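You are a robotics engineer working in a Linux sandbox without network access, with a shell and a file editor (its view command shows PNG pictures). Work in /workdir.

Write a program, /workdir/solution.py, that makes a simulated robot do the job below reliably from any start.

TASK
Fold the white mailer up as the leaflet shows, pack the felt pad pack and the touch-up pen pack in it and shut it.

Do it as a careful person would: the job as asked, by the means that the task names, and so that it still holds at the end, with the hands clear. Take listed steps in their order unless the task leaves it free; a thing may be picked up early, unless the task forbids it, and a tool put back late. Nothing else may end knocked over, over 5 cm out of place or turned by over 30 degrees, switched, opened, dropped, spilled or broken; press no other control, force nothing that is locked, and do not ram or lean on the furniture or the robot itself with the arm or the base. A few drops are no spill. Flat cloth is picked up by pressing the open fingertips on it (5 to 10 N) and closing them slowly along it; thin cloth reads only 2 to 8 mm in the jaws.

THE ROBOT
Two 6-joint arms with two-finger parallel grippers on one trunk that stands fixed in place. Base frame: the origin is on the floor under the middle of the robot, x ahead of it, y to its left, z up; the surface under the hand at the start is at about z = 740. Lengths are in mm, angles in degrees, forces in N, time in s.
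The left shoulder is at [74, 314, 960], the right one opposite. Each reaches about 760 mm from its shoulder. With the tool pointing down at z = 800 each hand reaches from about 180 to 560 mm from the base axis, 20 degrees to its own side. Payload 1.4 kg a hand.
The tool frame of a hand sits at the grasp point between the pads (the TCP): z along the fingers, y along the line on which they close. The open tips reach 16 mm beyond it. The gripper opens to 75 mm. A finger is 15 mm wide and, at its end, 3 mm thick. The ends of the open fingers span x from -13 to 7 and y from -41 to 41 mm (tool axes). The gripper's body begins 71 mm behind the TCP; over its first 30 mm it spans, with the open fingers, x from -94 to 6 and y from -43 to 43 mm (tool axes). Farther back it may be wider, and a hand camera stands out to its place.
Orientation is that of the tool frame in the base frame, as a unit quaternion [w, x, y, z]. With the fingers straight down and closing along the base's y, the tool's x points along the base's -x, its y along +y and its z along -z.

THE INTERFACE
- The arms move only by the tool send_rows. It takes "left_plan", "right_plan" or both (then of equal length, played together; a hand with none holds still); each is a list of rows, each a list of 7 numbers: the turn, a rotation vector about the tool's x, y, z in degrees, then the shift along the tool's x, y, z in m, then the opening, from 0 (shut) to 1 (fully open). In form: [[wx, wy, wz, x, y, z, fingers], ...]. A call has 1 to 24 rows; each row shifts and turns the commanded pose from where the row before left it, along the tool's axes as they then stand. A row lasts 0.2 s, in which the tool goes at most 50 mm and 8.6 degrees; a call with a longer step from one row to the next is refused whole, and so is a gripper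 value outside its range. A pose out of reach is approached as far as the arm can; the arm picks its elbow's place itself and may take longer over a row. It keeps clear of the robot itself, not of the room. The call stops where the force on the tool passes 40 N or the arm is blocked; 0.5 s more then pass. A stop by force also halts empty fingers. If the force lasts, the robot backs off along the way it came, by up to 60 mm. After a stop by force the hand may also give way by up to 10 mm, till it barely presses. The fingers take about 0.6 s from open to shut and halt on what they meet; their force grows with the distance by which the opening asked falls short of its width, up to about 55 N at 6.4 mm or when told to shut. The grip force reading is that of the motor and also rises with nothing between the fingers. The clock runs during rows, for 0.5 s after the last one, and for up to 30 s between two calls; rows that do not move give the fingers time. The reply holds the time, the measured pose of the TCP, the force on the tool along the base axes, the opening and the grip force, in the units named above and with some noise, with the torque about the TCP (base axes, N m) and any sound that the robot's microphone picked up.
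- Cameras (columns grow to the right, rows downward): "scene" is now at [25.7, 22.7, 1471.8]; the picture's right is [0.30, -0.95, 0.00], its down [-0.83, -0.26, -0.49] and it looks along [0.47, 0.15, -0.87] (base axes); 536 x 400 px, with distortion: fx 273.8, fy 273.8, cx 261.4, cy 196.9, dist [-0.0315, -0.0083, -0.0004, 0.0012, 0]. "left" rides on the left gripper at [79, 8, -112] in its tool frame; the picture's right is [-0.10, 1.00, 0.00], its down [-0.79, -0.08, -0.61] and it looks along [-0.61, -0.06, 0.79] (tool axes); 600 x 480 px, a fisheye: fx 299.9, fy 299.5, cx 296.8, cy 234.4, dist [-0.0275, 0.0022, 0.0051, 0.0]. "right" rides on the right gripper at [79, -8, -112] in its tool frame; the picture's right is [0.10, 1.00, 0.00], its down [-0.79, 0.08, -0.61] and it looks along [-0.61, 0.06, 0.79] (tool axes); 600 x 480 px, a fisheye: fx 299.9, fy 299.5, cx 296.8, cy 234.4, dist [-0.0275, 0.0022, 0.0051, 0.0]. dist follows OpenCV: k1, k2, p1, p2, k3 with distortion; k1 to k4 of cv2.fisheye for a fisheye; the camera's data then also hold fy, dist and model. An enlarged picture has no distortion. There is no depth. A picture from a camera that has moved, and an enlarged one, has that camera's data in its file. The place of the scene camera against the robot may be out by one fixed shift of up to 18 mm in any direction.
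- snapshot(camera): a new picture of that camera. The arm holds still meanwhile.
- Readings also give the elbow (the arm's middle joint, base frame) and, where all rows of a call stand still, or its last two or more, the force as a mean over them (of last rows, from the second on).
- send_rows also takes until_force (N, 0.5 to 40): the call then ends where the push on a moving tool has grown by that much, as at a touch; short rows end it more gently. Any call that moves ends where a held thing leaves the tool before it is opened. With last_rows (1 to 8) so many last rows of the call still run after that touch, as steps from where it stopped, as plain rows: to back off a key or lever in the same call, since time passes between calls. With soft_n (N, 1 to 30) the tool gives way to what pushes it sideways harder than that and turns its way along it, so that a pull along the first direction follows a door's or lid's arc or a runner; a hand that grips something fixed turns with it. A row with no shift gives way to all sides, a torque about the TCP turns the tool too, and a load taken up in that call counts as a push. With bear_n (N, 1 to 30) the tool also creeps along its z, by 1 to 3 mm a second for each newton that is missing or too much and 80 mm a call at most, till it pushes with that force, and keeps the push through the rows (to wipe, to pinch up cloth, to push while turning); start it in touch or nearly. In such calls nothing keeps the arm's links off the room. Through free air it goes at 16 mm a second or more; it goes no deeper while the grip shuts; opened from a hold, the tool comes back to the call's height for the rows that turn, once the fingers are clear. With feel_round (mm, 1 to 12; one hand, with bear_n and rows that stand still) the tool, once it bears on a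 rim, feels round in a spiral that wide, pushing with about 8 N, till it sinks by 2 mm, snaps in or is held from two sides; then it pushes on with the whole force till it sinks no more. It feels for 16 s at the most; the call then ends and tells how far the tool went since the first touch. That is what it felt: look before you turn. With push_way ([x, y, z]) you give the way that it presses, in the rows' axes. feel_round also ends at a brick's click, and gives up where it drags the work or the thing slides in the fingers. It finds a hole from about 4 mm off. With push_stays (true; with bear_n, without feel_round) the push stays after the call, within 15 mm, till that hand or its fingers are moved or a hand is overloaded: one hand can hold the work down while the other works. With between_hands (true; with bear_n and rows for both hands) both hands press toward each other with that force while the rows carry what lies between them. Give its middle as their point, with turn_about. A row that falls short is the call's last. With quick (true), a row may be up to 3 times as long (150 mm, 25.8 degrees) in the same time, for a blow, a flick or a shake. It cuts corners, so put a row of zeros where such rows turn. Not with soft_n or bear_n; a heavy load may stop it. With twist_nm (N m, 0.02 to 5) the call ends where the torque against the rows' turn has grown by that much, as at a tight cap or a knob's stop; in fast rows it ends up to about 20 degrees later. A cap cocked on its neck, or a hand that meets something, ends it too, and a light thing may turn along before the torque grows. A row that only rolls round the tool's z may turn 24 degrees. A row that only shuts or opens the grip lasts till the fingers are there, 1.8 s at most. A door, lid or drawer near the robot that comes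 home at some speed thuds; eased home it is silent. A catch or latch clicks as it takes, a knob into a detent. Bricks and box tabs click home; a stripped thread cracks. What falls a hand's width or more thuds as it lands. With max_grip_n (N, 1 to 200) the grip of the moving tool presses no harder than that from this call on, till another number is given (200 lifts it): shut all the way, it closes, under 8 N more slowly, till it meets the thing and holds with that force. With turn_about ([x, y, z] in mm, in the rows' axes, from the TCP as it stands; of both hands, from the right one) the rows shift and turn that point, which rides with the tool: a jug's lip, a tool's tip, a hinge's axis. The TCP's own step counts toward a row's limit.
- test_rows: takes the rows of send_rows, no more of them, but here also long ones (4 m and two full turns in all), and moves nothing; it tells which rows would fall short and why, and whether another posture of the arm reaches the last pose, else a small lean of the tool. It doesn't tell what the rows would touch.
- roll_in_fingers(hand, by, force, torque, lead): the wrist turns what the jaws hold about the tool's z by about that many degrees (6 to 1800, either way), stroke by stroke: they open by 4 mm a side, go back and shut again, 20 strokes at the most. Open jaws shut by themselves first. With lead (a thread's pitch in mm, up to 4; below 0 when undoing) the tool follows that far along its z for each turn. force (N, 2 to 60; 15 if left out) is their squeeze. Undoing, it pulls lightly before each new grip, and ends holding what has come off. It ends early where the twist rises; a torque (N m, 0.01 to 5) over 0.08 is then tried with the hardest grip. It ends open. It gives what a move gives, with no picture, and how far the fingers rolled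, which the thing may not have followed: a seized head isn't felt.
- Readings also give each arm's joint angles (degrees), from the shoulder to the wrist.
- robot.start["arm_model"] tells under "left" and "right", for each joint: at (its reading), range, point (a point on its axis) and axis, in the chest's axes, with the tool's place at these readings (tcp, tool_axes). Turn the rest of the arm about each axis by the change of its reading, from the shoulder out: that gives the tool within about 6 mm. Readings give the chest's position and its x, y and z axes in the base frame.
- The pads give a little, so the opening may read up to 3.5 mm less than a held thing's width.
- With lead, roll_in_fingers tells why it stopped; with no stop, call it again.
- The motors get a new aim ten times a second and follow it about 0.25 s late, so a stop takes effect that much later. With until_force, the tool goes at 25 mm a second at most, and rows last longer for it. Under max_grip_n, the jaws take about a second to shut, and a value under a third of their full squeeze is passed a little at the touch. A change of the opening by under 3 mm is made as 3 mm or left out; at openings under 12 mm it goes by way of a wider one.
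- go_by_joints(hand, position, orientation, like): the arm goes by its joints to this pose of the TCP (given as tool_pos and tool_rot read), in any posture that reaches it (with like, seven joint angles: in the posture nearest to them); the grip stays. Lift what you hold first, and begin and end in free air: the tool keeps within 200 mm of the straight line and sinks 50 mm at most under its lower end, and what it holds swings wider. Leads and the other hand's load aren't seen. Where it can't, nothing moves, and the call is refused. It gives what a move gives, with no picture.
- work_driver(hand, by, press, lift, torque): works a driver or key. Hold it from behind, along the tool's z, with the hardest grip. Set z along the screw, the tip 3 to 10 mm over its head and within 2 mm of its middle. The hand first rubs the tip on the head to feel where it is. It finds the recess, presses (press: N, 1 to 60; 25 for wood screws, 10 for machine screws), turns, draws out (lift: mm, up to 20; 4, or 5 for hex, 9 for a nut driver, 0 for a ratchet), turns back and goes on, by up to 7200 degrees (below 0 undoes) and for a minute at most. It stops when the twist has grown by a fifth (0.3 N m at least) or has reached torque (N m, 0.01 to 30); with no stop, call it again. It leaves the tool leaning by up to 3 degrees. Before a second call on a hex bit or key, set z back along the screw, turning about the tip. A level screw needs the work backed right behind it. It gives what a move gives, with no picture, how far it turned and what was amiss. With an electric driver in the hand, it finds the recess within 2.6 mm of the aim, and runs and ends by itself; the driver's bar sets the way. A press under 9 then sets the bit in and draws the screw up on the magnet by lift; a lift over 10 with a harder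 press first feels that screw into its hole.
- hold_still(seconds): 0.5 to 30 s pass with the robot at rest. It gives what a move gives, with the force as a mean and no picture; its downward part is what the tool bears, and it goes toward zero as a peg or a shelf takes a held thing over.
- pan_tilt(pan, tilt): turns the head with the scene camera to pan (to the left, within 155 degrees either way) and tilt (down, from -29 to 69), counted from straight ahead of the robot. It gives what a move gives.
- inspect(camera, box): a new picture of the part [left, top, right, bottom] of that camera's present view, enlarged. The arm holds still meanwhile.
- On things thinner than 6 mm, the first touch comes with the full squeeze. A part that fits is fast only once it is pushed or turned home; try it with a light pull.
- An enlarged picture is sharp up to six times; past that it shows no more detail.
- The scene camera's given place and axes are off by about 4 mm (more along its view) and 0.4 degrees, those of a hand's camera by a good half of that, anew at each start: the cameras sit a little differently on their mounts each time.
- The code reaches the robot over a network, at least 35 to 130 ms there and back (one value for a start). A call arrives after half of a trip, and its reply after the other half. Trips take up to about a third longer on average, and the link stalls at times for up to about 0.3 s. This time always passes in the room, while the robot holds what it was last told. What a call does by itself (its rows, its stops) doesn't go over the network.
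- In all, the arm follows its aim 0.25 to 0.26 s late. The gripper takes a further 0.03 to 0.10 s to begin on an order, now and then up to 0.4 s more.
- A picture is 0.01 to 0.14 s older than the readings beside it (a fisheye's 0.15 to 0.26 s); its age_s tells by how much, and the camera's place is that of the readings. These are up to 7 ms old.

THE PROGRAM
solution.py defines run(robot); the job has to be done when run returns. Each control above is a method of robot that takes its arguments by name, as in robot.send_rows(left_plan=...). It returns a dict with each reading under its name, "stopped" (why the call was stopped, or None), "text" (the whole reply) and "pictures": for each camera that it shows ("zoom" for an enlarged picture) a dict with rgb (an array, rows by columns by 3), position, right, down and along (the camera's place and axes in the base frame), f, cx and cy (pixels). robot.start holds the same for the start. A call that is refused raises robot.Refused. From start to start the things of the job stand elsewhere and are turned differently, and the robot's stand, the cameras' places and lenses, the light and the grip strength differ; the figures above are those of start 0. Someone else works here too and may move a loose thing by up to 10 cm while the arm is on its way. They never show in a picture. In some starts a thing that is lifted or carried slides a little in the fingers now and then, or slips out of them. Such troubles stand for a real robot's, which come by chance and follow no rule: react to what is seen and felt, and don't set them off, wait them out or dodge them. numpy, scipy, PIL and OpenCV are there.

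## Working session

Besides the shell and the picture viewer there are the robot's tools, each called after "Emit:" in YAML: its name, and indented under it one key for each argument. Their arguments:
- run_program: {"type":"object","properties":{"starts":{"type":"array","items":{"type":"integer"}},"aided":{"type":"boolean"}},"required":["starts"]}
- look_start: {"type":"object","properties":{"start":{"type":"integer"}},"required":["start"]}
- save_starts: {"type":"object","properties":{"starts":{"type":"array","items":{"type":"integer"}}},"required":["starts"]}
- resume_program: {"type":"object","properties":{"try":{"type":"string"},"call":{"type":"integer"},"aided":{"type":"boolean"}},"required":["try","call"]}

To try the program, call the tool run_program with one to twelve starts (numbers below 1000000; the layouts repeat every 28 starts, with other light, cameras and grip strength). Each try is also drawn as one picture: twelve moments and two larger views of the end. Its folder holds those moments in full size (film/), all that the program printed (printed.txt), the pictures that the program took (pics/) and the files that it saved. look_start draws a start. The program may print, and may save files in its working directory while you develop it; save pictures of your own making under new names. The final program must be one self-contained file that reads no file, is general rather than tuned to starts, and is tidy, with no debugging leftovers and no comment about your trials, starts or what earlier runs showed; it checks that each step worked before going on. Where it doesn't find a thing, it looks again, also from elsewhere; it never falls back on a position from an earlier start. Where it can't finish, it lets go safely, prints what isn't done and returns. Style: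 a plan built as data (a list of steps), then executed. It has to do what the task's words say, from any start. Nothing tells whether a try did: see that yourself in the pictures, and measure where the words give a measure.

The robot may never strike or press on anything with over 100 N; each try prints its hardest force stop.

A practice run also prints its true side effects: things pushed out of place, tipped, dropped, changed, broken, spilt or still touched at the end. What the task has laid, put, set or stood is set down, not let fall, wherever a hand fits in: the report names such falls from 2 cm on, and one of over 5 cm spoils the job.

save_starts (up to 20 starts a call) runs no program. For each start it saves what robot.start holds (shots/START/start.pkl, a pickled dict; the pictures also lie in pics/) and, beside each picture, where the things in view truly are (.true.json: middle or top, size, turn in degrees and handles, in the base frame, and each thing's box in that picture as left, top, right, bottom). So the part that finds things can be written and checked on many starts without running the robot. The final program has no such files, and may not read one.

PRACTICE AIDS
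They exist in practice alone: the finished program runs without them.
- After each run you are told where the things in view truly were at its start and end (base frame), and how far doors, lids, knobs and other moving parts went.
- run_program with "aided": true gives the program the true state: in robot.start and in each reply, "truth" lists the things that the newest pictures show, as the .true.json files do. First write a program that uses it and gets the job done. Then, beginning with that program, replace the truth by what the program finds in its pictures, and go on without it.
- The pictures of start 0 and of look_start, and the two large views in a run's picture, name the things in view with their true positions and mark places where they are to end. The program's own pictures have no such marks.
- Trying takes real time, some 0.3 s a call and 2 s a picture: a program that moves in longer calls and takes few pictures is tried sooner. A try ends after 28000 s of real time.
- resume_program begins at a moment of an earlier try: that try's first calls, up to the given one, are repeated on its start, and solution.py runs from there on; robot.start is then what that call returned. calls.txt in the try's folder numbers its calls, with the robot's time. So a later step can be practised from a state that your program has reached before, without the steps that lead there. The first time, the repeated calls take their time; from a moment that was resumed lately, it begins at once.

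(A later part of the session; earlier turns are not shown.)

```bash
cd /workdir/dev; cat ops.py
```

```text
# Where the fingertips set a pack down: x, y, how far from its middle they hold it, and their lean away from the lid.
BERTHS = {'felt pad pack': (17, 43, 20, 16), 'pen pack': (-12, 20, 24, 5)}
BACK_CREASE = np.array([51.5, 0, 0])
# Where the fingertips hold the card down: x, y, their azimuth, dip and roll, and their opening.
HOLDS = {'back wall': (103, -10, (-88, 46, 0), 0), 'rear of floor': (22, 52, (-88, 46, 0), 0),
         'flap': (0, 165, (-90, 46, 0), 70), 'tray': (-5, 24, (-62, 54, 0), 0)}
# At these angles of an ear: the azimuth, dip and roll that keep the hand off the wing and the walls.
EAR_TURNS = {'front': ([-30, 30, 90, 150, 176], [-60, -70, -80, -100, -108], [48, 48, 48, 42, 40], [0] * 5),
             'back': ([-35, 60, 90, 120, 176], [-42, -70, -70, -70, -52], [32, 32, 32, 28, 24], [-92] * 5)}


def swung(panel, deg, point):
    """Where a point of the flat blank gets to when this panel's crease is folded."""
    return at(hinge(*PANELS[panel][1:3], deg), point)


class Job(Bench):
    """Poses and forces are written for the left hand, in the mailer's frame; the right hand mirrors them."""

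    def __init__(self, robot):
        super().__init__(robot)
        self.holds, self.tries = {self.left: None, self.right: None}, 0

    def way(self, arm, point, R, spot=END, push=(0, 0, 0), grip=None, **expect):
        """The waypoint at which this spot of the hand lies at this point."""
        M = MIRROR if arm.side < 0 else np.eye(4)
        T = self.box @ M @ pose(point - R @ spot, R) @ M
        return T, grip, list((self.box @ M)[:3, :3] @ push), {k.replace('_', ' ').replace('my', arm.name): v for k, v in expect.items()}

    def sweep(self, arm, way, start, end, force, most, stride=18):
        """Push a panel round its crease, never far ahead of it, and the harder the more the fingertip lags."""
        angles = np.arange(start - 10, end + 20, 2.)
        tips = np.array([at(way(a)[0], END) for a in angles])
        reached, tired = start, 0
        while reached < end - 3 and tired < 3:
            aim = min(reached + stride, end + 4)
            self.go(arm, (way(aim)[0], way(aim - 10, force=force)[2], way(aim)[3]), speed=7, rest=1)
            before, reached = reached, angles[np.linalg.norm(tips - at(arm.now, END), axis=1).argmin()]
            tired += force >= most and reached < before + 4
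            force = np.clip(force + np.clip(.13 * (aim - reached), -1, 2), 1, most)
        return reached

    def stand_by(self, arm):
        return self.way(arm, [-60, 230, 130], tool(-60, 55))

    def leave(self, arm, opening=None, rise=12):
        """Let go, draw the hand back along its fingers and take it to the side of the mailer."""
        self.go(arm, [0, 0, 0], opening, speed=14)
        T = raised(arm.goal, rise)
        _, y, z = at(inv(self.box) @ T, END)
        back = np.clip(min((105 - z) / -T[2, 2], 240 - y * arm.side), 0, 130)
        self.go(arm, T, T @ pose([0, 0, -back]), speed=14)
        self.go(arm, self.stand_by(arm), speed=25)
        self.rig.anchor(arm)
        self.holds[arm] = None

    def press(self, arm, name):
        """Hold the card down with the shut fingers, and see where it then lies."""
        other = self.other(arm)
        for each in (arm, other) if name == 'tray' else (arm,):
            if self.holds[each]:
                self.leave(each)
        x, y, angles, opening = HOLDS[name]
        R = tool(*angles)
        T, _, push, _ = self.way(arm, [x, y, CARD / 2], R, lowest(R, opening), (0, 0, -24))
        self.holds[arm] = name
        self.go(arm, (raised(T, 25) @ pose([0, 0, -100]), opening), raised(T, 25))
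        self.go(arm, T, push, speed=8, rest=1)
        self.log('held')
        if self.holds[other]:
            self.leave(other)
        self.look()

    def hold(self, arm, name):
        """Hold the mailer down. If it has been pushed off its place, draw it back under the fingertips."""
        if self.holds[arm] != name:
            self.press(arm, name)
        for _ in range(3):
            off = gap(self.box, self.place)[0]
            if name == 'flap' or np.linalg.norm(off) < 14:
                return
            push = list(arm.push)
            self.go(arm, [0, 0, -8], (pose(off) @ arm.goal, list(2.5 * unit(off) - 8 * Z)), speed=5, rest=2)
            moved = (at(arm.now, END) - at(arm.goal, END)) * (X + Y)
            self.go(arm, (pose(moved) @ arm.goal, [0, 0, -8]), push, rest=1)
            self.box = pose(off + moved) @ self.box
            self.log('drawn')
            self.look()

    def tilt_floor(self, arm):
        """Push the front edge toward the back crease till it rises: the floor stays a little tilted."""
        lean = rot(Y, -4) @ tool(-90, 62)
        spot = lowest(lean, OPENING)

        def edge(a, radius, force, **expect):
            tilt = hinge(BACK_CREASE, Y, a)
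            return self.way(arm, at(tilt, [51.5 - radius, 45, -1.4]), lean, spot, tilt[:3, :3] @ [force, 0, min(1, a / 10)],
                            tilt=expect.get('tilt', a))
        self.go(arm, self.way(arm, [-120, 45, 70], lean, spot, grip=OPENING), self.way(arm, [-119, 45, 9], lean, spot), rest=2)
        self.sight(arm)
        self.press(self.other(arm), 'back wall')
        self.go(arm, self.way(arm, [-113, 45, -1.4], lean, spot), [0, 0, -7], speed=4, rest=1)
        self.go(arm, self.way(arm, [-109, 45, -1.4], lean, spot, (12, 0, -7)), speed=1, rest=1)
        self.go(arm, *[edge(a, 160.5, 8.5) for a in (0, 2, 5, 10, 16, 22, 27)], speed=7)
        self.log('V', True)
        self.go(arm, *[edge(a, 160.5, 6) for a in (20, 12)], edge(9, 172, 0, tilt=5), speed=7)
        self.log('off', True)

    def front_way(self, arm, a, r=46, force=0., lean=None, opening=40, **expect):
        lean = np.interp(a, [95, 125], [25, 5]) if lean is None else lean
        return self.way(arm, swung('front', a, [-51.5 - r, 62, -1.5]), rot(Y, -lean) @ tool(-90, 62),
                        (6, -opening / 2, TIP), rot(Y, a) @ [0, 0, force], opening, **expect)

    def raise_front(self, arm):
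        """Tilt the floor about the back crease, pinch the front wall and keep it up while the floor goes down."""
        def ramp(a, radius, opening=56, z=0, **expect):
            return self.way(arm, at(hinge(BACK_CREASE, Y, a), [51.5 - radius, 55, z - 1.5]), rot(Y, -30) @ tool(-90, 62),
                            (6, -opening / 2, TIP), grip=opening, **expect)

        def pinch(a, tilt=0., force=0., **expect):
            crease = at(hinge(BACK_CREASE, Y, tilt), [-51.5, 55, 0])
            return self.way(arm, crease + rot(Y, a) @ [-36, 0, 0], rot(Y, a - 90) @ tool(-90, 62), (6, 0, TIP),
                            (0, 0, -force), 0, tilt=tilt, front=a - tilt, **expect)
        self.travel({each: self.stand_by(each)[0] for each in self.holds})
        if self.folds['back'] < 8:
            self.tilt_floor(arm)
        else:
            self.press(self.other(arm), 'back wall')
            self.go(arm, ramp(7, 190, z=90))
        self.go(arm, ramp(7, 176), ramp(2, 170), ramp(2.2, 154, tilt=6), speed=6)
        self.log('in')
        self.go(arm, *[ramp(a, *along(a, [5, 30, 58], [151, 148, 139], [56, 44, 16]), tilt=a + (60 - a) / 10)
                       for a in (*range(5, 54, 8), 58)], speed=8, rest=2)
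        self.go(arm, pinch(59, 59), speed=4, rest=4)
        self.log('pinch', True)
        self.go(arm, *[pinch(a, a) for a in (70, 80, 88)], speed=8, rest=10)
        self.log('V', True)
        self.go(arm, *[pinch(max(a, 60), a) for a in (75, 60, 48)], speed=9)
        self.leave(self.other(arm))
        self.go(arm, *[pinch(60, tilt, 2, back=41) for tilt in range(40, -1, -10)], speed=9, rest=1)
        self.go(arm, *[pinch(a, 0, 3) for a in (70, 80, 90, 100, 106)], speed=6, rest=1)
        self.log('up', True)
        self.press(self.other(arm), 'rear of floor')
        self.go(arm, self.front_way(arm, 100, 40, lean=-10, opening=20), *[self.front_way(arm, a, front=max(a, 56)) for a in range(90, 39, -10)], speed=8)
        self.leave(arm)

    def push_front(self, arm, hold, end):
        """Card springs back, so a wall is first laid almost onto the floor and kept there a while."""
        self.hold(self.other(arm), hold)
        start = self.folds['front'] - 14
        self.go(arm, self.front_way(arm, start + 15, 125), self.front_way(arm, start, 80), self.front_way(arm, start))
        self.go(arm, *[self.front_way(arm, a, force=np.interp(a, [start, 100, 136, 152], [0, 3, 3.5, 7]), front=max(a, start + 14))
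                       for a in np.linspace(start, end, 12)], speed=6, rest=3)
        self.log('front', True)
        self.rig.call('hold_still', seconds=30 if end > 140 else 1 + 10 * self.tries)
        self.log('front')
        self.go(arm, *[self.front_way(arm, a, front=max(a, 85)) for a in np.linspace(end, 60, 10)], speed=8)
        self.leave(arm)

    def push_back(self, hold, end):
        """The same for the back wall, with the left hand's fingers laid behind the lid."""
        def peg(a, force=0., y=None, **expect):
            y = y or np.interp(a, [60, 90], [98, 68])
            r = np.interp(a, [60, 100, 140], [110, 105, 48])
            az, dip, below = along(a, [10, 90, 165], [-65, -93, -75], [24, 24, 35], [9 + (122 - min(y, 98)) * .8, 8, 8])
            return self.way(L, swung('back', a, [51.5 + r, y, -below]), tool(az + max(y - 98, 0) / 5, dip, -90), END, rot(Y, -a) @ [0, 0, force], 0, **expect)
        L = self.left
        self.hold(self.right, hold)
        start = max(self.folds['back'] - 14, 18)
        self.go(L, self.way(L, [30, 200, 110], tool(-75, 45, -45), grip=0), raised(peg(start + 20, y=185)[0], 10), peg(start, y=160))
        self.go(L, peg(start), speed=12)
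        self.log('under')
        self.go(L, *[peg(a, 1.5, back=np.clip(a, self.folds['back'], 151)) for a in np.linspace(start, end, 14)], speed=11, rest=2)
        self.log('back', True)
        if end > 140:
            self.go(L, peg(end, 6), rest=2)
        self.rig.call('hold_still', seconds=30 if end > 140 else 1 + 10 * self.tries)
        self.log('back')
        self.go(L, *[peg(a, back=max(a, 85)) for a in np.linspace(end, 62, 10)], speed=12)
        self.leave(L, rise=0)

    def spread_wing(self, arm):
        """A wing that leans in would catch the side flap, so pinch it and twist it back."""
        def wing(a, opening=0):
            point = at(self.frame('left wing', left_wing=a), [176, 117, 0])
            return self.way(arm, point, rot(Z, a) @ tool(-90, 66), grip=opening, my_wing=a)
        self.hold(self.other(arm), 'flap' if self.holds[self.other(arm)] == 'flap' else 'tray')
        start = self.folds[arm.name + ' wing']
        self.go(arm, (wing(start)[0] @ pose([0, 0, -65]), 44))
        self.go(arm, wing(start, 44), wing(start), speed=12, rest=2, max_grip_n=30)
        self.go(arm, *[wing(a) for a in np.linspace(start, -17 - 6 * self.tries, 5)], speed=5, rest=5)
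        self.log('spread', True)
        self.go(arm, wing(0), speed=5)
        self.leave(arm, 44)

    def fold_ear(self, arm, wall):
        """Lay an ear against the inside of its wall, from where it springs back to square."""
        name, end = f'{arm.name} {wall} ear', 1 if wall == 'back' else -1

        def ear(a, r=37., force=0., ear=None):
            point = swung(wall, self.folds[wall], swung(f'left {wall} ear', a, [end * 67.5, 89.5 + r, -7]))
            point[2] = 16
            R = tool(*along(a, *EAR_TURNS[wall]))
            return self.way(arm, point, R, END, rot(Z, end * a) @ [-end * force, 0, 0], 0, **{name: max(a - 4, start + 20) if ear is None else ear})
        self.hold(self.other(arm), 'tray')
        start = self.folds[name] - 20
        self.go(arm, (ear(start, 70)[0] @ pose([0, 0, -80]), 0))
        self.go(arm, ear(start, 70), ear(start), speed=10, rest=1)
        self.log('at')
        self.go(arm, *[ear(a, force=1.5 + self.tries) for a in np.linspace(start, 180, 11)], speed=8, rest=3)
        self.log('ear', True)
        self.rig.call('hold_still', seconds=1 + 10 * self.tries)
        self.go(arm, *[ear(a, ear=max(a - 4, 92)) for a in range(160, 59, -20)], speed=10)
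        self.log('off')
        self.leave(arm)

    def flap_way(self, arm, y, z, lean, opening=0, finger=0, force=(0, 0), x=-8, **expect):
        """finger: 1 for the outer fingertip, -1 for the inner one, 0 for the middle between them"""
        return self.way(arm, [x, y, z], rot(X, -lean) @ tool(0, 64), (6, finger * opening / 2, TIP), (0, *force), opening, **expect)

    def lift_flap(self, arm):
        self.hold(self.other(arm), 'tray')
        self.go(arm, self.flap_way(arm, 215, 120, 20), self.flap_way(arm, 228, 50, 4, OPENING, 1, x=-25))

        def edge(y, z, force=(0, 0), **expect):
            return self.flap_way(arm, y, z, 4, OPENING, 1, force, -25, **expect)
        self.go(arm, edge(222, 10), rest=1)
        self.go(arm, edge(218, -1.4), edge(218, -1.4, (0, -3)), speed=4, rest=1)
        self.go(arm, edge(213, -1.4, (-7, -3)), speed=2, rest=2)
        self.log('touch')

        def raised(a, share=1.):
            point, force = rot(X, a) @ [0, 61, -1.4], rot(X, .8 * a) @ [0, -share * np.interp(a, [0, 45], [7, 6]), 0]
            return edge(152 + point[1], point[2], force[1:], my_top=a)
        self.go(arm, *[raised(a) for a in (3, 8, 14, 20, 28, 36, 44)], speed=5, rest=1)
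        self.log('lift')
        self.go(arm, *[raised(a) for a in (52, 60, 68)], speed=5, rest=1)
        self.log('lift')
        self.go(arm, raised(58, .5), raised(48, 0), edge(225, 50, my_top=20), speed=6, rest=1)

    def roll_flap(self, arm):
        def peg(a, r, lean, force=0., **expect):
            _, y, z = swung('left outer', a, [0, 93 + r, 0])
            return self.flap_way(arm, y, z, lean, force=(rot(X, a) @ [0, 0, force])[1:], **expect)
        self.go(arm, self.flap_way(arm, 245, 45, 30), self.flap_way(arm, 228, 9, 58), self.flap_way(arm, 180, 7, 58, my_top=45), speed=12)
        self.log('under')
        self.go(arm, *[peg(a, 80, np.interp(a, [10, 100], [58, 45]), 1.5, my_outer=a - 8) for a in range(15, 96, 10)], speed=8, rest=1)
        self.log('up', True)
        self.go(arm, self.flap_way(arm, 72, 78, 28, force=(-2, -1), my_outer=90, my_top=50), self.flap_way(arm, 72, 78, 26, 46, -1, (-2, -1)), speed=5, rest=1)
        self.log('open')
        self.go(arm, self.flap_way(arm, 60, 70, 20, 52, -1, (-1.5, -2), my_top=75), self.flap_way(arm, 53, 59, 14, 52, -1, (0, -3), my_top=90), speed=5, rest=1)
        self.log('over', True)
        self.go(arm, self.flap_way(arm, 53, 46, 10, 48, -1, (0, -3), my_inner=22), self.flap_way(arm, 58, 32, 6, 39, -1, (0, -2), my_inner=45),
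                self.flap_way(arm, 68, 22, 3, 27, -1, (0, -1), my_inner=65), speed=4, rest=1)
        self.log('down', True)
        self.go(arm, self.flap_way(arm, 86, 22, 0, 0, my_inner=90), rest=2, max_grip_n=25)
        self.log('pinch')
        for lean, pull in ((12, 4), (18, 6), (24, 8), (24, 10)):
            self.go(arm, self.flap_way(arm, 88, 25, lean, 0, force=(0, pull)), rest=2)
            self.log('rock')
            self.go(arm, self.flap_way(arm, 89, 24, 0, 0, force=(0, pull)), rest=3)
            self.log('pull')
            if arm.width < 12:
                break
        self.rig.heard.clear()
        for force in (16, 24, 30):
            self.go(arm, self.flap_way(arm, 88, 22, 0, 0, force=(0, -force)), rest=3)
            self.log('push')
            if 'click' in self.rig.heard:
                break
        self.go(arm, [0, 0, 0])
        self.go(arm, self.flap_way(arm, 89, 20, 0, 30), self.flap_way(arm, 89, 85, 0, 30), speed=10, rest=1)
        self.leave(arm)

    def withdraw(self):
        """Take both hands off the mailer and out of the head camera's view."""
        for arm in self.holds:
            if self.holds[arm]:
                self.leave(arm)
        self.clear_view()

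    def pack_in(self, name, arm):
        """Set a pack on the floor of the tray, clear of where the wings and the tuck will come down."""
        (x, y, offset, lean), width = BERTHS[name], PACKS[name][1]
        z = CARD / 2 + GRASP_HEIGHT * np.cos(np.radians(lean)) + width / 2 * np.sin(np.radians(lean))

        def over(x, y, z, lean=lean):
            return self.way(arm, [x, y, z], rot(Y, -lean) @ tool(-90, 70))[0]

        def ways(pack):
            for grasp in grasps(pack, 70, offset):
                for extra in (0, -360 * arm.side):
                    yield carried(grasp, beside[:3, 3] * (X + Y) + grasp[:3, 3] * Z, gap(grasp, beside)[1][2] + extra, 9)
        beside = over(-15, 215, 22, 0)
        self.withdraw()
        way = self.take(arm, name, ways)
        self.carry(arm, name, *[raised(T, 18) for T in way])
        self.carry(arm, name, over(-15, 215, 86, 4), over(-12, y + 10, 86, 6), over(x / 2 - 8, y, 58, lean / 2 + 3), over(x - 3, y, z + 22))
        self.log('in')
        self.carry(arm, name, over(x - 2, y, z + 10), (over(x, y, z), [0, 0, -1.5]), speed=4)
        self.log('set', True)
        self.go(arm, [0, 0, 0], width + 5, rest=3)
        self.go(arm, over(x - lean / 6, y, z + 24), speed=8, max_grip_n=200)
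        if name == 'felt pad pack':
            self.go(arm, 0, over(-16, y - offset, 32, 8), over(-16, y - offset, 9, 8), speed=8)
            self.go(arm, over(3, y - offset, 9, 14), speed=4, rest=2)
            self.log('shove', True)
            self.go(arm, over(-4, y - offset, 14, 12), speed=5)
        self.go(arm, over(-12, y, 70, 8), over(-15, y + 40, 100, 6), over(-30, 215, 120, 0), speed=10)

    def frame(self, panel, **folds):
        return panel_poses(np.eye(4), {**self.folds, **{k.replace('_', ' '): v for k, v in folds.items()}})[panel]

    def hold_wall(self, arm):
        def wall(y, z, opening, force=0.):
            return self.way(arm, [-51.5, y, z], tool(-90, 31), (6, 0, TIP), (0, 0, -force), opening)
        if self.holds[self.other(arm)]:
            self.let_go(self.other(arm))
            self.look()
        if self.holds[arm] != 'front wall':
            self.holds[arm] = 'front wall'
            self.go(arm, wall(150, 120, 24), wall(90, 85, 24), wall(52, 46, 24), speed=14)
            self.go(arm, wall(52, 46, 0), wall(52, 46, 0, 3), rest=3, max_grip_n=40)
            self.log('hold')
            self.look()

    def hold_lid(self, arm):
        def lid(y, u, opening, force=0., az=-90, dip=26):
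            F = self.frame('lid')
            return self.way(arm, at(F, [109.5 + u, y, 0]), F[:3, :3] @ rot(Y, 90) @ tool(az, dip), (6, 0, TIP), (0, 0, -force), opening)
        if self.holds[arm] != 'lid':
            self.travel({each: self.way(each, [-20, 200, 150], tool(-80, 45))[0] for each in self.holds})
            self.holds[arm] = 'lid'
            self.go(arm, self.way(arm, [-10, 175, 125], tool(-80, 38)), lid(150, 56, 50, az=-83, dip=32), lid(110, 40, 50, az=-86, dip=29),
                    lid(64, 22, 44), speed=16)
            self.go(arm, lid(64, 22, 0), lid(64, 22, 0, 4), rest=3, max_grip_n=45)
            self.log('hold')
            self.look()

    def let_go(self, arm):
        """Open the fingers that pinch the lid or the front wall, and draw them back."""
        lid, self.holds[arm] = self.holds[arm] == 'lid', None
        self.go(arm, [0, 0, 0], 44 if lid else 24, speed=14)
        self.go(arm, nudge(arm.goal @ pose([0, 0, -85 if lid else -70]), [0, 0, 0, 0, 0, 6 * arm.side * lid]), speed=14)

    def fold_tuck(self, arm):
        self.hold_lid(self.other(arm))

        def tuck(a, s=None, force=0., y=15, tuck=None):
            s = s or np.interp(a, [90, 150], [45, 39])
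            F = self.frame('tuck', tuck=a)
            R = tool(*along(a, [-20, 40, 90, 160], [-78, -80, -80, -68], [34, 38, 48, 50]))
            return self.way(arm, at(F, [208.4 + s, y, -6]), R, END, F[:3, 2] * force, 0, tuck=max(a - 6, 0) if tuck is None else tuck)
        start = self.folds['tuck'] - 8
        self.go(arm, self.way(arm, [20, 150, 195], tool(-76, 34), grip=0), tuck(start - 18, y=95), tuck(start - 18))
        self.go(arm, tuck(start, force=1), speed=7)
        self.sweep(arm, tuck, start, 165, 4, 10)
        self.log('tuck', True)
        if self.tries:
            self.rig.call('hold_still', seconds=10 * self.tries)
        self.go(arm, *[tuck(a, tuck=max(a - 6, 80)) for a in range(140, 59, -20)], tuck(50, 60, tuck=80), speed=10)

    def fold_wing(self, arm):
        def wing(a, d=36, force=0., wing=None):
            F = self.frame('left wing', left_wing=a)
            R = tool(*along(a, [0, 170], [-76, -45], [28, 24], [0, 40]))
            return self.way(arm, at(F, [109.5 + 40, 81 + d, -7]), R, END, F[:3, 2] * force, 0, my_wing=max(a - 8, 0) if wing is None else wing)
        (self.hold_lid if arm is self.right else self.hold_wall)(self.other(arm))
        start = self.folds[arm.name + ' wing'] - 22
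        self.go(arm, self.way(arm, [15, 175, 145], tool(-76, 38), grip=0), wing(start, 75), wing(start))
        self.sweep(arm, wing, start, 178, 2, 7, 26)
        self.rig.call('hold_still', seconds=min(30, 5 + 15 * self.tries))
        self.log('wing')
        self.go(arm, *[wing(a, force=1, wing=a - 8) for a in range(160, 99, -20)], wing(80, wing=90), speed=6)
        self.log('back')
        self.go(arm, wing(60, wing=90), wing(60, 80, wing=90), speed=8)

    def recover(self):
        """After a mishap, take both hands off whatever they touch."""
        for arm in self.holds:
            if np.linalg.norm(at(arm.now, END) - self.box[:3, 3]) < 270:
                self.leave(arm, 30 if arm.grip < arm.width - 1.5 else None)
            self.holds[arm] = None

    def wedge(self, arm, lid, tuck, slack, force, lift=0.):
        """The front fingertip on the tuck, and the rear finger behind the corner between tuck and lid."""
        s, lean = along(lid, [0, 17, 30, 70], [40, 40, 38, 22], [6, 22, 25, 25])
        F = self.frame('lid', lid=lid)
        front, R = at(self.frame('tuck', lid=lid, tuck=tuck), [208.4 + s, 20, -1.5]), rot(Y, -lean)
        to_corner = (at(F, [209.9, 20, -1.5]) - front) @ R[:, 0]
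        to_lid = (at(inv(F), front)[2] + 1.5) / -(F[:3, 2] @ R[:, 0])
        opening = min(max(to_corner, to_lid) + slack, OPENING)
        return self.way(arm, front + lift * R[:, 2], R @ tool(-90, np.interp(tuck, [60, 100], [48, 56])), (6, -opening / 2, TIP),
                        (0, 0, -force), opening, lid=lid, tuck=tuck)

    def tuck_in(self, arm):
        """Bring the lid down with its corner wedged between the fingers, which keeps the tuck bent till it is inside."""
        holder = self.other(arm)
        if self.folds['lid'] < 15:
            self.hold_wall(holder)
        lid, tuck = self.folds['lid'], self.folds['tuck']
        self.go(arm, self.way(arm, [-10, 140, 175], tool(-80, 42)), self.way(arm, [25 - lid, 110, 190], tool(-90, 42), grip=52))
        self.go(arm, self.wedge(arm, lid, tuck - 10, 12, 0, 14), rest=1)
        self.go(arm, *[self.wedge(arm, lid, a, *along(a, [85, 115], [12, 2], [1, 2])) for a in np.linspace(tuck - 10, 115, 5)], speed=5, rest=1)
        self.log('wedge')
        aim = lid
        for _ in range(7):
            aims = np.linspace(aim, min(aim + 22, 73), 4)[1:]
            self.go(arm, *[self.wedge(arm, a, 115, 1, 2.5) for a in aims], speed=6, rest=1)
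            self.log('lid %d' % aims[-1])
            if self.holds[holder] and aims[-1] > 15:
                self.let_go(holder)
            self.look()
            lid = self.folds['lid']
            aim = min(aims[-1], lid + 4)
            if lid > 62:
                return
            if np.linalg.norm(gap(self.box, self.place)[0]) > 60:
                break
        raise Trouble('the lid does not follow the fingers')

    def shut_lid(self, arm):
        """Press the lid home with the rear fingertip, which stays where it lay in the wedge."""
        def top(lid, force, lean=5., lift=0.):
            point = at(self.frame('lid', lid=lid), [109.5 + u, 20, -1.5]) + lift * Z
            return self.way(arm, point, rot(Y, -lean) @ tool(-90, 58), (6, 30, TIP), (0, 0, -force), 60, lid=lid, tuck=200 - lid * 1.22)
        lid, u = self.folds['lid'], 72
        if lid < 64:
            self.tuck_in(arm)
            lid = self.folds['lid']
            tip = at(inv(self.box @ self.frame('lid')) @ arm.now, [6, arm.side * arm.width / 2, TIP])
            u = np.clip(tip[0] - 109.5, 55, 80)
        else:
            self.go(arm, self.way(arm, [-30, 120, 140], tool(-85, 50), grip=60), top(lid, 0, lift=25))
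        self.go(arm, top(lid + 3, 3, 15), speed=4, rest=2)
        self.log('open u=%d' % u)
        self.look()
        tip = at(inv(self.box @ self.frame('lid')) @ arm.now, [6, arm.side * arm.width / 2, TIP])
        u = np.clip(tip[0] - 109.5, 50, 85)
        self.go(arm, top(max(lid, 82), 3, 10), top(90, 4), speed=4, rest=2)
        self.log('down', True)
        self.go(arm, top(90, 20 + 6 * self.tries), rest=4)
        self.log('press')
        self.go(arm, top(90, 0), top(90, 0, lift=12), speed=4)
        self.log('ease')
        for each in (arm, self.other(arm)):
            self.leave(each)


def bent(name, least):
    return lambda job: job.folds[name] >= least


def spread(side):
    return lambda job: job.folds[side + ' wing'] < 4


def lifted(side):
    return lambda job: at(job.frame(side + ' inner'), [0, 213 if side == 'left' else -213, 0])[2] > 14


def locked(side):
    return lambda job: job.folds[side + ' outer'] > 84 and job.folds[side + ' top'] + job.folds[side + ' inner'] > 170


PLAN = [('survey', (), None), ('calibrate', (), None), ('park', ('felt pad pack', 'right'), None), ('park', ('pen pack', 'left'), None),
        ('slide_blank', (), None), ('calibrate', (), None),
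        ('raise_front', ('right',), bent('front', 30)), ('push_front', ('right', 'rear of floor', 152), bent('front', 78)),
        ('push_back', ('flap', 158), bent('back', 78)),
        *[('spread_wing', (side,), spread(side)) for side in HANDS],
        *[('fold_ear', (side, wall), bent(f'{side} {wall} ear', 86)) for side in HANDS for wall in ('front', 'back')],
        ('push_front', ('right', 'tray', 96), bent('front', 83)), ('push_back', ('flap', 100), bent('back', 84)),
        *[step for side in ('right', 'left') for step in (('lift_flap', (side,), lifted(side)), ('roll_flap', (side,), locked(side)))],
        ('pack_in', ('felt pad pack', 'right'), None), ('pack_in', ('pen pack', 'left'), None),
        ('fold_tuck', ('right',), bent('tuck', 68)), ('fold_wing', ('right',), bent('right wing', 83)),
        ('fold_wing', ('left',), bent('left wing', 83)), ('shut_lid', ('left',), bent('lid', 85))]
```

```bash
cd /workdir/dev; cat geo.py arm.py
```

```text
import heapq
import itertools
import re
import numpy as np
import cv2
from scipy.ndimage import map_coordinates
from scipy.optimize import least_squares, nnls
from scipy.spatial.transform import Rotation

HANDS = ('left', 'right')
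X, Y, Z = np.eye(3)
DOWN = np.diag([-1., 1., -1.])


# ---------------------------------------------------------------- geometry
def rot(axis, deg):
    axis = np.asarray(axis, float)
    return turn(axis / np.linalg.norm(axis) * deg)


def turn(vec):
    """Rotation matrix of a rotation vector in degrees."""
    return cv2.Rodrigues(np.radians(np.asarray(vec, float)))[0]


def turn_of(R):
    return np.degrees(Rotation.from_matrix(R).as_rotvec())


def pose(p=(0, 0, 0), R=None):
    T = np.eye(4)
    T[:3, 3] = p
    if R is not None:
        T[:3, :3] = R
    return T


def inv(T):
    return pose(-T[:3, :3].T @ T[:3, 3], T[:3, :3].T)


def at(T, P):
    return np.asarray(P, float) @ T[:3, :3].T + T[:3, 3]


def hinge(point, axis, deg):
    R = rot(axis, deg)
    return pose(point - R @ point, R)


def unit(v):
    v = np.asarray(v, float)
    return v / (np.linalg.norm(v, axis=-1, keepdims=True) + 1e-12)


def wrap(deg):
    return (deg + 180) % 360 - 180


def along(t, keys, *values):
    """Each list of values, interpolated at t."""
    return [np.interp(t, keys, v) for v in values]


def gap(A, B):
    """Shift (mm) and turn (degrees), in base axes, that lead from pose A to pose B."""
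    return B[:3, 3] - A[:3, 3], turn_of(B[:3, :3] @ A[:3, :3].T)


def blend(A, B, t):
    d, w = gap(A, B)
    return pose(A[:3, 3] + d * t, turn(w * t) @ A[:3, :3])


def nudge(T, v):
    """Pose T shifted by v[:3] and turned about its own origin by v[3:], in base axes."""
    return pose(T[:3, 3] + v[:3], turn(v[3:]) @ T[:3, :3])


def tool(azimuth, dip, roll=0):
    """Fingers pointing along an azimuth, dipped below level; at roll 0 the camera is underneath."""
    return rot([0, 0, 1], azimuth) @ rot([0, 1, 0], dip - 90) @ DOWN @ rot([0, 0, 1], roll)


# ---------------------------------------------------------------- the mailer
# Its frame lies in the middle of the floor panel: x toward the lid, y to the left, z up.
CARD = 3.0


def mailer_panels():
    """name: (parent, point on the crease, crease axis, outline of the flat panel)"""
    def both(half):
        return half + [(x, -y) for x, y in half[::-1]]
    ear = [(54.5, 89.5), (54.5, 133), (58, 136.6), (91.5, 136.6), (106, 111.5), (107.2, 89.5)]
    wing = [(112, 81), (113.3, 90), (116.5, 98), (122.8, 107), (135, 118), (153.5, 130.3), (184.5, 130.3),
            (202, 81)]
    inner = [(48.7, 158), (46, 212.9), (9.5, 212.9), (8, 215.7)]
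    panels = {
        'floor': (None, (0, 0), (0, 1), both([(-51.5, 93), (51.5, 93)])),
        'front': ('floor', (-51.5, 0), (0, 1), both([(-98.4, 0), (-99.9, 5.5), (-103.9, 9.5), (-109.4, 11),
                                                     (-109.4, 90.1), (-51.5, 90.1)])[:-1]),
        'back': ('floor', (51.5, 0), (0, -1), both([(51.5, 90.1), (109.5, 90.1)])),
        'lid': ('back', (109.5, 0), (0, -1), both([(109.5, 82.4), (208.4, 82.4)])),
        'tuck': ('lid', (208.4, 0), (0, -1), both([(208.4, 77.1), (238, 77.1), (246, 75.5), (253.5, 71),
                                                   (258.2, 63.5), (259.8, 55)])),
    }
    for side, s in (('left ', 1), ('right ', -1)):
        for name, parent, y, outline in (
                ('front ear', 'front', 89.5, [(-x, y) for x, y in ear]),
                ('back ear', 'back', 89.5, ear),
                ('wing', 'lid', 81, wing),
                ('outer', 'floor', 93, [(-53, 93), (-53, 151), (53, 151), (53, 93)]),
                ('top', side + 'outer', 151, [(-49, 151), (-48.7, 158), (48.7, 158), (49, 151)]),
                ('inner', side + 'top', 158, inner + [(-x, y) for x, y in inner[::-1]])):
            panels[side + name] = (parent, (0, s * y), (s, 0), [(u, s * v) for u, v in outline])
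    out = {}
    for name, (parent, point, axis, outline) in panels.items():
        outline = np.array(outline, float)
        if cv2.contourArea(outline.astype('f4'), True) < 0:
            outline = outline[::-1]
        out[name] = (parent, np.array([*point, 0.]), np.array([*axis, 0.]), outline)
    return out


PANELS = mailer_panels()
CREASES = [name for name in PANELS if name != 'floor']


def panel_poses(T, folds):
    """Pose of each panel's flat coordinates, for the floor's pose T and the folds in degrees."""
    poses = {'floor': T}
    for name in CREASES:
        parent, point, axis, _ = PANELS[name]
        poses[name] = poses[parent] @ hinge(point, axis, folds.get(name, 0))
    return poses


def edge_samples(step=4.0):
    """Points along the cut edges: (panel, place in the flat blank, outward normal)."""
    samples = []
    loops = [(name, p[3]) for name, p in PANELS.items()]
    loops += [('floor', np.array([(-10.8, y - 2.2), (-10.8, y + 2.2), (10.8, y + 2.2), (10.8, y - 2.2)]))
              for y in (-86.2, 86.2)]
    for k, (name, loop) in enumerate(loops):
        for a, b in zip(loop, np.roll(loop, -1, 0)):
            length = np.linalg.norm(b - a)
            if length < 4:
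                continue
            normal = np.array([b[1] - a[1], a[0] - b[0]]) / length
            n = max(1, round(length / step))
            for t in (np.arange(n) + .5) / n:
                p = a + (b - a) * t
                joined = k < len(PANELS) and any(
                    cv2.pointPolygonTest(other[3].astype('f4'), tuple(p + normal * .7), False) >= 0
                    for other in PANELS.values())
                if not joined:
                    samples.append((list(PANELS).index(name), (*p, 0), (*normal, 0)))
    return [np.array(column) for column in zip(*samples)]


EDGE_PANEL, EDGE_POINT, EDGE_NORMAL = edge_samples()


# ---------------------------------------------------------------- cameras
def camera_pose(pic):
    return pose(pic['position'], Rotation.from_matrix(np.c_[pic['right'], pic['down'], pic['along']]).as_matrix())


def project(pic, C, P):
    """Pixels of base points P in a picture whose camera stands at pose C."""
    x, y, z = np.moveaxis(at(inv(C), P), -1, 0)
    if pic.get('model') == 'fisheye':
        r = np.hypot(x, y) + 1e-9
        t = np.arctan2(r, z)
        k = pic['dist']
        g = t * (1 + k[0] * t ** 2 + k[1] * t ** 4 + k[2] * t ** 6 + k[3] * t ** 8) / r
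        x, y = x * g, y * g
    else:
        z = np.maximum(z, 1)
        x, y = x / z, y / z
        if 'dist' in pic:
            k1, k2, p1, p2, k3 = pic['dist']
            r2 = np.minimum(x * x + y * y, 2.5)
            g = 1 + k1 * r2 + k2 * r2 ** 2 + k3 * r2 ** 3
            x, y = x * g + 2 * p1 * x * y + p2 * (r2 + 2 * x * x), y * g + p1 * (r2 + 2 * y * y) + 2 * p2 * x * y
    return np.stack([x * pic['f'] + pic['cx'], y * pic.get('fy', pic['f']) + pic['cy']], -1)


def rays(pic, C, uv):
    """Unit directions, in base axes, of the pixels uv."""
    uv = np.asarray(uv, float).reshape(-1, 1, 2)
    K = np.array([[pic['f'], 0, pic['cx']], [0, pic.get('fy', pic['f']), pic['cy']], [0, 0, 1]])
    undo = cv2.fisheye.undistortPoints if pic.get('model') == 'fisheye' else cv2.undistortPoints
    xy = undo(uv, K, np.array(pic.get('dist', [0.] * 5), float))[:, 0]
    return unit(np.c_[xy, np.ones(len(xy))]) @ C[:3, :3].T


def on_level(pic, C, uv, z):
    d = rays(pic, C, uv)
    return C[:3, 3] + d * ((z - C[2, 3]) / d[:, 2:])


def sample(image, uv):
    return map_coordinates(image, [uv[..., 1], uv[..., 0]], order=1, mode='nearest')


# ---------------------------------------------------------------- the arms
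JOINTS = [0, 1, 3, 4, 5, 6]
TIP = 16.0
END = (0, 0, TIP)
OPENING = 75.0


class Trouble(Exception):
    """A step did not work."""


class Arm:
    """One arm: its joints, what was last commanded, and how its true pose differs from its readings."""
    # Joint offsets, sag per N m, and the shift of the arm's foot: expected values and spreads.
    USUAL = np.array([0, 0, 0, 0, 0, 0, .08, .5, 1, 0, 0, 0])
    SPREAD = np.array([1.5, 2.5, 3, 4, 3, 3, .1, .3, .7, 9, 9, 7])
    STIFFNESS = np.array([4, 6, 3.7, .3, .28, .15])  # N m per degree
    astray = False

    def __init__(self, name, start):
        model = start['arm_model'][name]
        self.name, self.side = name, 1 if name == 'left' else -1
        self.chest = pose(start['chest position'])
        self.zero, self.range, self.points, self.axes = (
            np.array(model[key], float)[JOINTS] for key in ('at', 'range', 'point', 'axis'))
        self.axes = unit(self.axes)
        self.home = pose(model['tcp'], Rotation.from_matrix(np.array(model['tool_axes']).T).as_matrix())
        self.errors = self.USUAL.copy()
        self.sightings = []
        self.read(start)
        self.local_q, self.local = self.q, np.zeros(6)
        self.mount = inv(self.reading) @ camera_pose(start['pictures'][name])
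        self.grip, self.astray = self.width, False
        self.let_be()

    def let_be(self):
        self.command, self.command_q, self.goal_q, self.push = self.reading, self.q, self.q, np.zeros(3)

    def read(self, reply):
        w, *xyz = reply[self.name + '_tool_rot']
        self.reading = pose(reply[self.name + '_tool_pos'], Rotation.from_quat([*xyz, w]).as_matrix())
        self.q = np.array(reply[self.name + '_joint angles'], float)[JOINTS]
        self.width = reply[self.name + '_gripper_width']
        self.force = np.array(reply[self.name + '_force'])

    def chain(self, q):
        """Tool pose, and each joint's axis and point, at the joint angles q."""
        T, axes, points = self.chest, [], []
        for angle, point, axis in zip(q - self.zero, self.points, self.axes):
            axes.append(T[:3, :3] @ axis)
            points.append(at(T, point))
            T = T @ hinge(point, axis, angle)
        return T @ self.home, np.array(axes), np.array(points)

    def true_chain(self, q, errors=None):
        near = np.exp(-np.sum(((q - self.local_q) / [25, 25, 40, 40, 40, 70]) ** 2)) if errors is None else 0
        errors = self.errors if errors is None else errors
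        T, axes, points = self.chain(q)
        centres = np.r_[(points[1:4] + points[2:5]) / 2, points[5:], [at(T, [-44, 0, -85])]]
        weights = np.array([11.8, 8.8, 4.4, 3.9, 6.9])
        q = q + errors[:6]
        for j in (1, 2, 3):
            lever = weights[j - 1:] @ (centres[j - 1:] - points[j]) / 1000
            q[j] += errors[5 + j] * (lever[0] * axes[j, 1] - lever[1] * axes[j, 0])
        T, axes, points = self.chain(q)
        return nudge(pose(errors[9:]) @ T, self.local * near), axes, points + errors[9:]

    def truly(self, q, reading, errors=None):
        return self.true_chain(q, errors)[0] @ inv(self.chain(q)[0]) @ reading

    @property
    def now(self):
        return self.truly(self.q, self.reading)

    @property
    def goal(self):
        return self.true_chain(self.goal_q)[0]

    def give(self, q, push):
        """How far the soft joints must be commanded beyond q for the fingertips to exert this force."""
        T, axes, points = self.chain(q)
        return np.cross(axes, at(T, [0, 0, TIP]) - points) @ push / 1000 / self.STIFFNESS

    def solve(self, T, q):
        """Joint readings near q that put the tool truly at T, and by how much (mm and degrees) they miss it.
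        At the end of its reach the hand leans, rather than that the fingertips fall short."""
        low, high = self.range[:, 0] + [2, 2, 24, 2, 8, 2], self.range[:, 1] - 2
        for _ in range(25):
            here, axes, points = self.true_chain(q)
            d, w = at(T, END) - at(here, END), gap(here, T)[1]
            J, free = np.r_[np.radians(np.cross(axes, at(here, END) - points)).T, axes.T * .5], np.ones(6, bool)
            for _ in range(2):
                step = np.linalg.solve((J * free).T @ (J * free) + .005 * np.eye(6), (J * free).T @ np.r_[d, w * .5])
                free &= np.where(step < 0, q > low, q < high)
            if np.abs(step).max() < .01:
                break
            q = np.clip(q + step * min(1, 20 / np.abs(step).max()), low, high)
        return q, np.linalg.norm(np.r_[d, w])

    def postures(self, poses):
        """Joint readings that take the tool through these poses, as far as they are within reach."""
        q, miss = self.solve(poses[0], np.array([10., 40, 100, 0, 80, 0]))
        if miss > .5:
            q = np.r_[q[:5], -.8 * q[5]]
        for T in poses:
            q, miss = self.solve(T, q)
            if miss > .5:
                return
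            yield q

    def margin(self, q):
        """Degrees to the nearest stop of a joint, or to a stretched elbow."""
        return (np.abs(self.range - q[:, None]).min(1) - [0, 0, 15, 0, 0, 0]).min()

    def learn(self, camera, weight=1.0):
        """Take in where the hand's camera truly stood at the present readings."""
        self.sightings.append((self.q, self.reading, camera @ inv(self.mount), weight))

        def misfit(x):
            rows = [(x - self.USUAL) / self.SPREAD]
            for q, reading, seen, w in self.sightings:
                d, t = gap(self.truly(q, reading, x), seen)
                rows.append(np.r_[d / .9, t / .3] * w)
            return np.concatenate(rows)
        self.errors = least_squares(misfit, self.errors, x_scale=self.SPREAD, loss='soft_l1', f_scale=2,
                                    max_nfev=6).x
        self.local_q = self.q
        self.local = .8 * np.concatenate(gap(self.truly(self.q, self.reading, self.errors), self.sightings[-1][2]))


class Rig:
    """Both arms, moved along waypoints given as true poses."""

    def __init__(self, robot):
        self.robot = robot
        self.arms = {name: Arm(name, robot.start) for name in HANDS}
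        self.left, self.right = self.arms['left'], self.arms['right']
        self.reply, self.heard = robot.start, set()

    def call(self, control, **arguments):
        self.reply = getattr(self.robot, control)(**arguments)
        self.heard.update(re.findall(r'\w+', self.reply.get('heard', '')))
        if 'left_tool_pos' in self.reply:
            for arm in self.arms.values():
                arm.read(self.reply)
        return self.reply

    def note(self, *_):
        pass

    def move(self, paths, speed=20.0, spin=6.0, rest=0, **options):
        """paths: for each moving arm a list of waypoints. A waypoint is a pose, an opening in mm, a force in N
        (as a list) that the fingertips are to exert, a tuple of these, or None."""
        track = {arm: [(arm.goal, arm.grip, arm.push)] for arm in paths}
        for k in range(max(map(len, paths.values()))):
            ends, n = {}, 1
            for arm, path in paths.items():
                T, grip, push = before = track[arm][-1]
                item = path[k] if k < len(path) else None
                for part in item if isinstance(item, tuple) else (item,):
                    if isinstance(part, np.ndarray):
                        T = part
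                    elif isinstance(part, list):
                        push = np.array(part, float)
                    elif isinstance(part, (int, float)):
                        grip = part
                ends[arm] = T, grip, push
                d, w = gap(before[0], T)
                n = max(n, np.linalg.norm(d) / speed, np.linalg.norm(w) / spin, abs(grip - before[1]) / 25,
                        np.linalg.norm(push - before[2]) / 5)
            n = int(np.ceil(n - 1e-3))
            self.note(paths, k, n)
            for arm in paths:
                (A, a, f), (B, b, g) = track[arm][-1], ends[arm]
                track[arm] += [(blend(A, B, t), a + (b - a) * t, f + (g - f) * t) for t in np.arange(1, n + 1) / n]
        plans = {}
        for arm, steps in track.items():
            q, plans[arm] = arm.goal_q, []
            for T, grip, push in steps[1:] + steps[-1:] * rest:
                q, miss = arm.solve(T, q)
                if miss > 16:
                    raise Trouble(f'the {arm.name} arm does not reach {T[:3, 3].round()} (joints {q.round()})')
                self.strain = max(getattr(self, 'strain', 0), miss)
                plans[arm].append((q, grip, push))
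        return self.play(plans, **options)

    def travel(self, routes, **options):
        """Go through free air by the joints, which never runs into their stops.
        routes: for each moving arm a list of joint readings."""
        plans = {}
        for arm, route in routes.items():
            corners = np.array([arm.goal_q, *route])
            rows = np.r_[0, np.abs(np.diff(corners, axis=0) / [3, 3, 3.5, 5, 5, 6]).max(1).cumsum()]
            plans[arm] = corners, rows
        n = int(max(rows[-1] for _, rows in plans.values())) + 1
        self.note({}, 0, n)
        stopped = self.play({arm: [(np.array(along(rows[-1] * k / n, rows, *corners.T)), arm.grip, np.zeros(3))
                                   for k in range(1, n + 1)] for arm, (corners, rows) in plans.items()}, **options)
        for arm in routes:
            self.anchor(arm)
        return stopped

    def settle(self):
        """Wait till the arms are at rest."""
        for _ in range(4):
            before = {arm: arm.q for arm in self.arms.values()}
            if all(np.abs(arm.goal_q - q).max() < 1.5 for arm, q in before.items()):
                return
            self.call('hold_still', seconds=.6)
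            if all(np.abs(arm.q - q).max() < .15 for arm, q in before.items()):
                return

    def snapshot(self, arm):
        self.settle()
        return self.call('snapshot', camera=arm.name)['pictures'][arm.name]

    def play(self, plans, carrying=False, **options):
        """Send lists of (joint readings, opening, force), one row each. Tells why it stopped, if it did."""
        while any(plans.values()):
            rows = {}
            for arm, plan in plans.items():
                rows[arm.name + '_plan'] = []
                for arm.goal_q, arm.grip, arm.push in plan[:24]:
                    arm.command_q = arm.goal_q + arm.give(arm.goal_q, arm.push)
                    T = arm.chain(arm.command_q)[0]
                    d, w = gap(arm.command, T)
                    T = blend(arm.command, T, 1 / max(1, np.linalg.norm(d) / 49, np.linalg.norm(w) / 8.5))
                    step, arm.command = inv(arm.command) @ T, T
                    row = [*turn_of(step[:3, :3]), *step[:3, 3] / 1000, np.clip(arm.grip / OPENING, 0, 1)]
                    rows[arm.name + '_plan'].append([float(v) for v in row])
            aims = {arm: arm.command for arm in plans}
            reply, done = self.call('send_rows', **rows, **options), 24
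            stopped = reply['stopped']
            for arm in plans:
                short = next((reply[key] for key in reply if key.startswith(arm.name + ' hand out of reach')), None)
                if stopped or short:
                    arm.let_be()
                    arm.astray = not reply['stopped']
                if short and np.linalg.norm(gap(arm.reading, aims[arm])[0]) > 20:
                    stopped = short
            if stopped:
                if carrying or 'left the tool' not in stopped:
                    return stopped
                done = min(int(re.search(r'row (\d+)', stopped).group(1)), min(map(len, plans.values())) - 1)
            plans = {arm: plan[done:] for arm, plan in plans.items()}
        return None

    def anchor(self, arm):
        """After a row fell short the commanded pose is not known exactly; in free air, name it anew."""
        if arm.astray:
            x, y, z, w = Rotation.from_matrix(arm.command[:3, :3]).as_quat()
            self.call('go_by_joints', hand=arm.name, position=arm.command[:3, 3].tolist(), orientation=[w, x, y, z],
                      like=np.insert(arm.q, 2, 0).tolist())
            arm.astray = False
```

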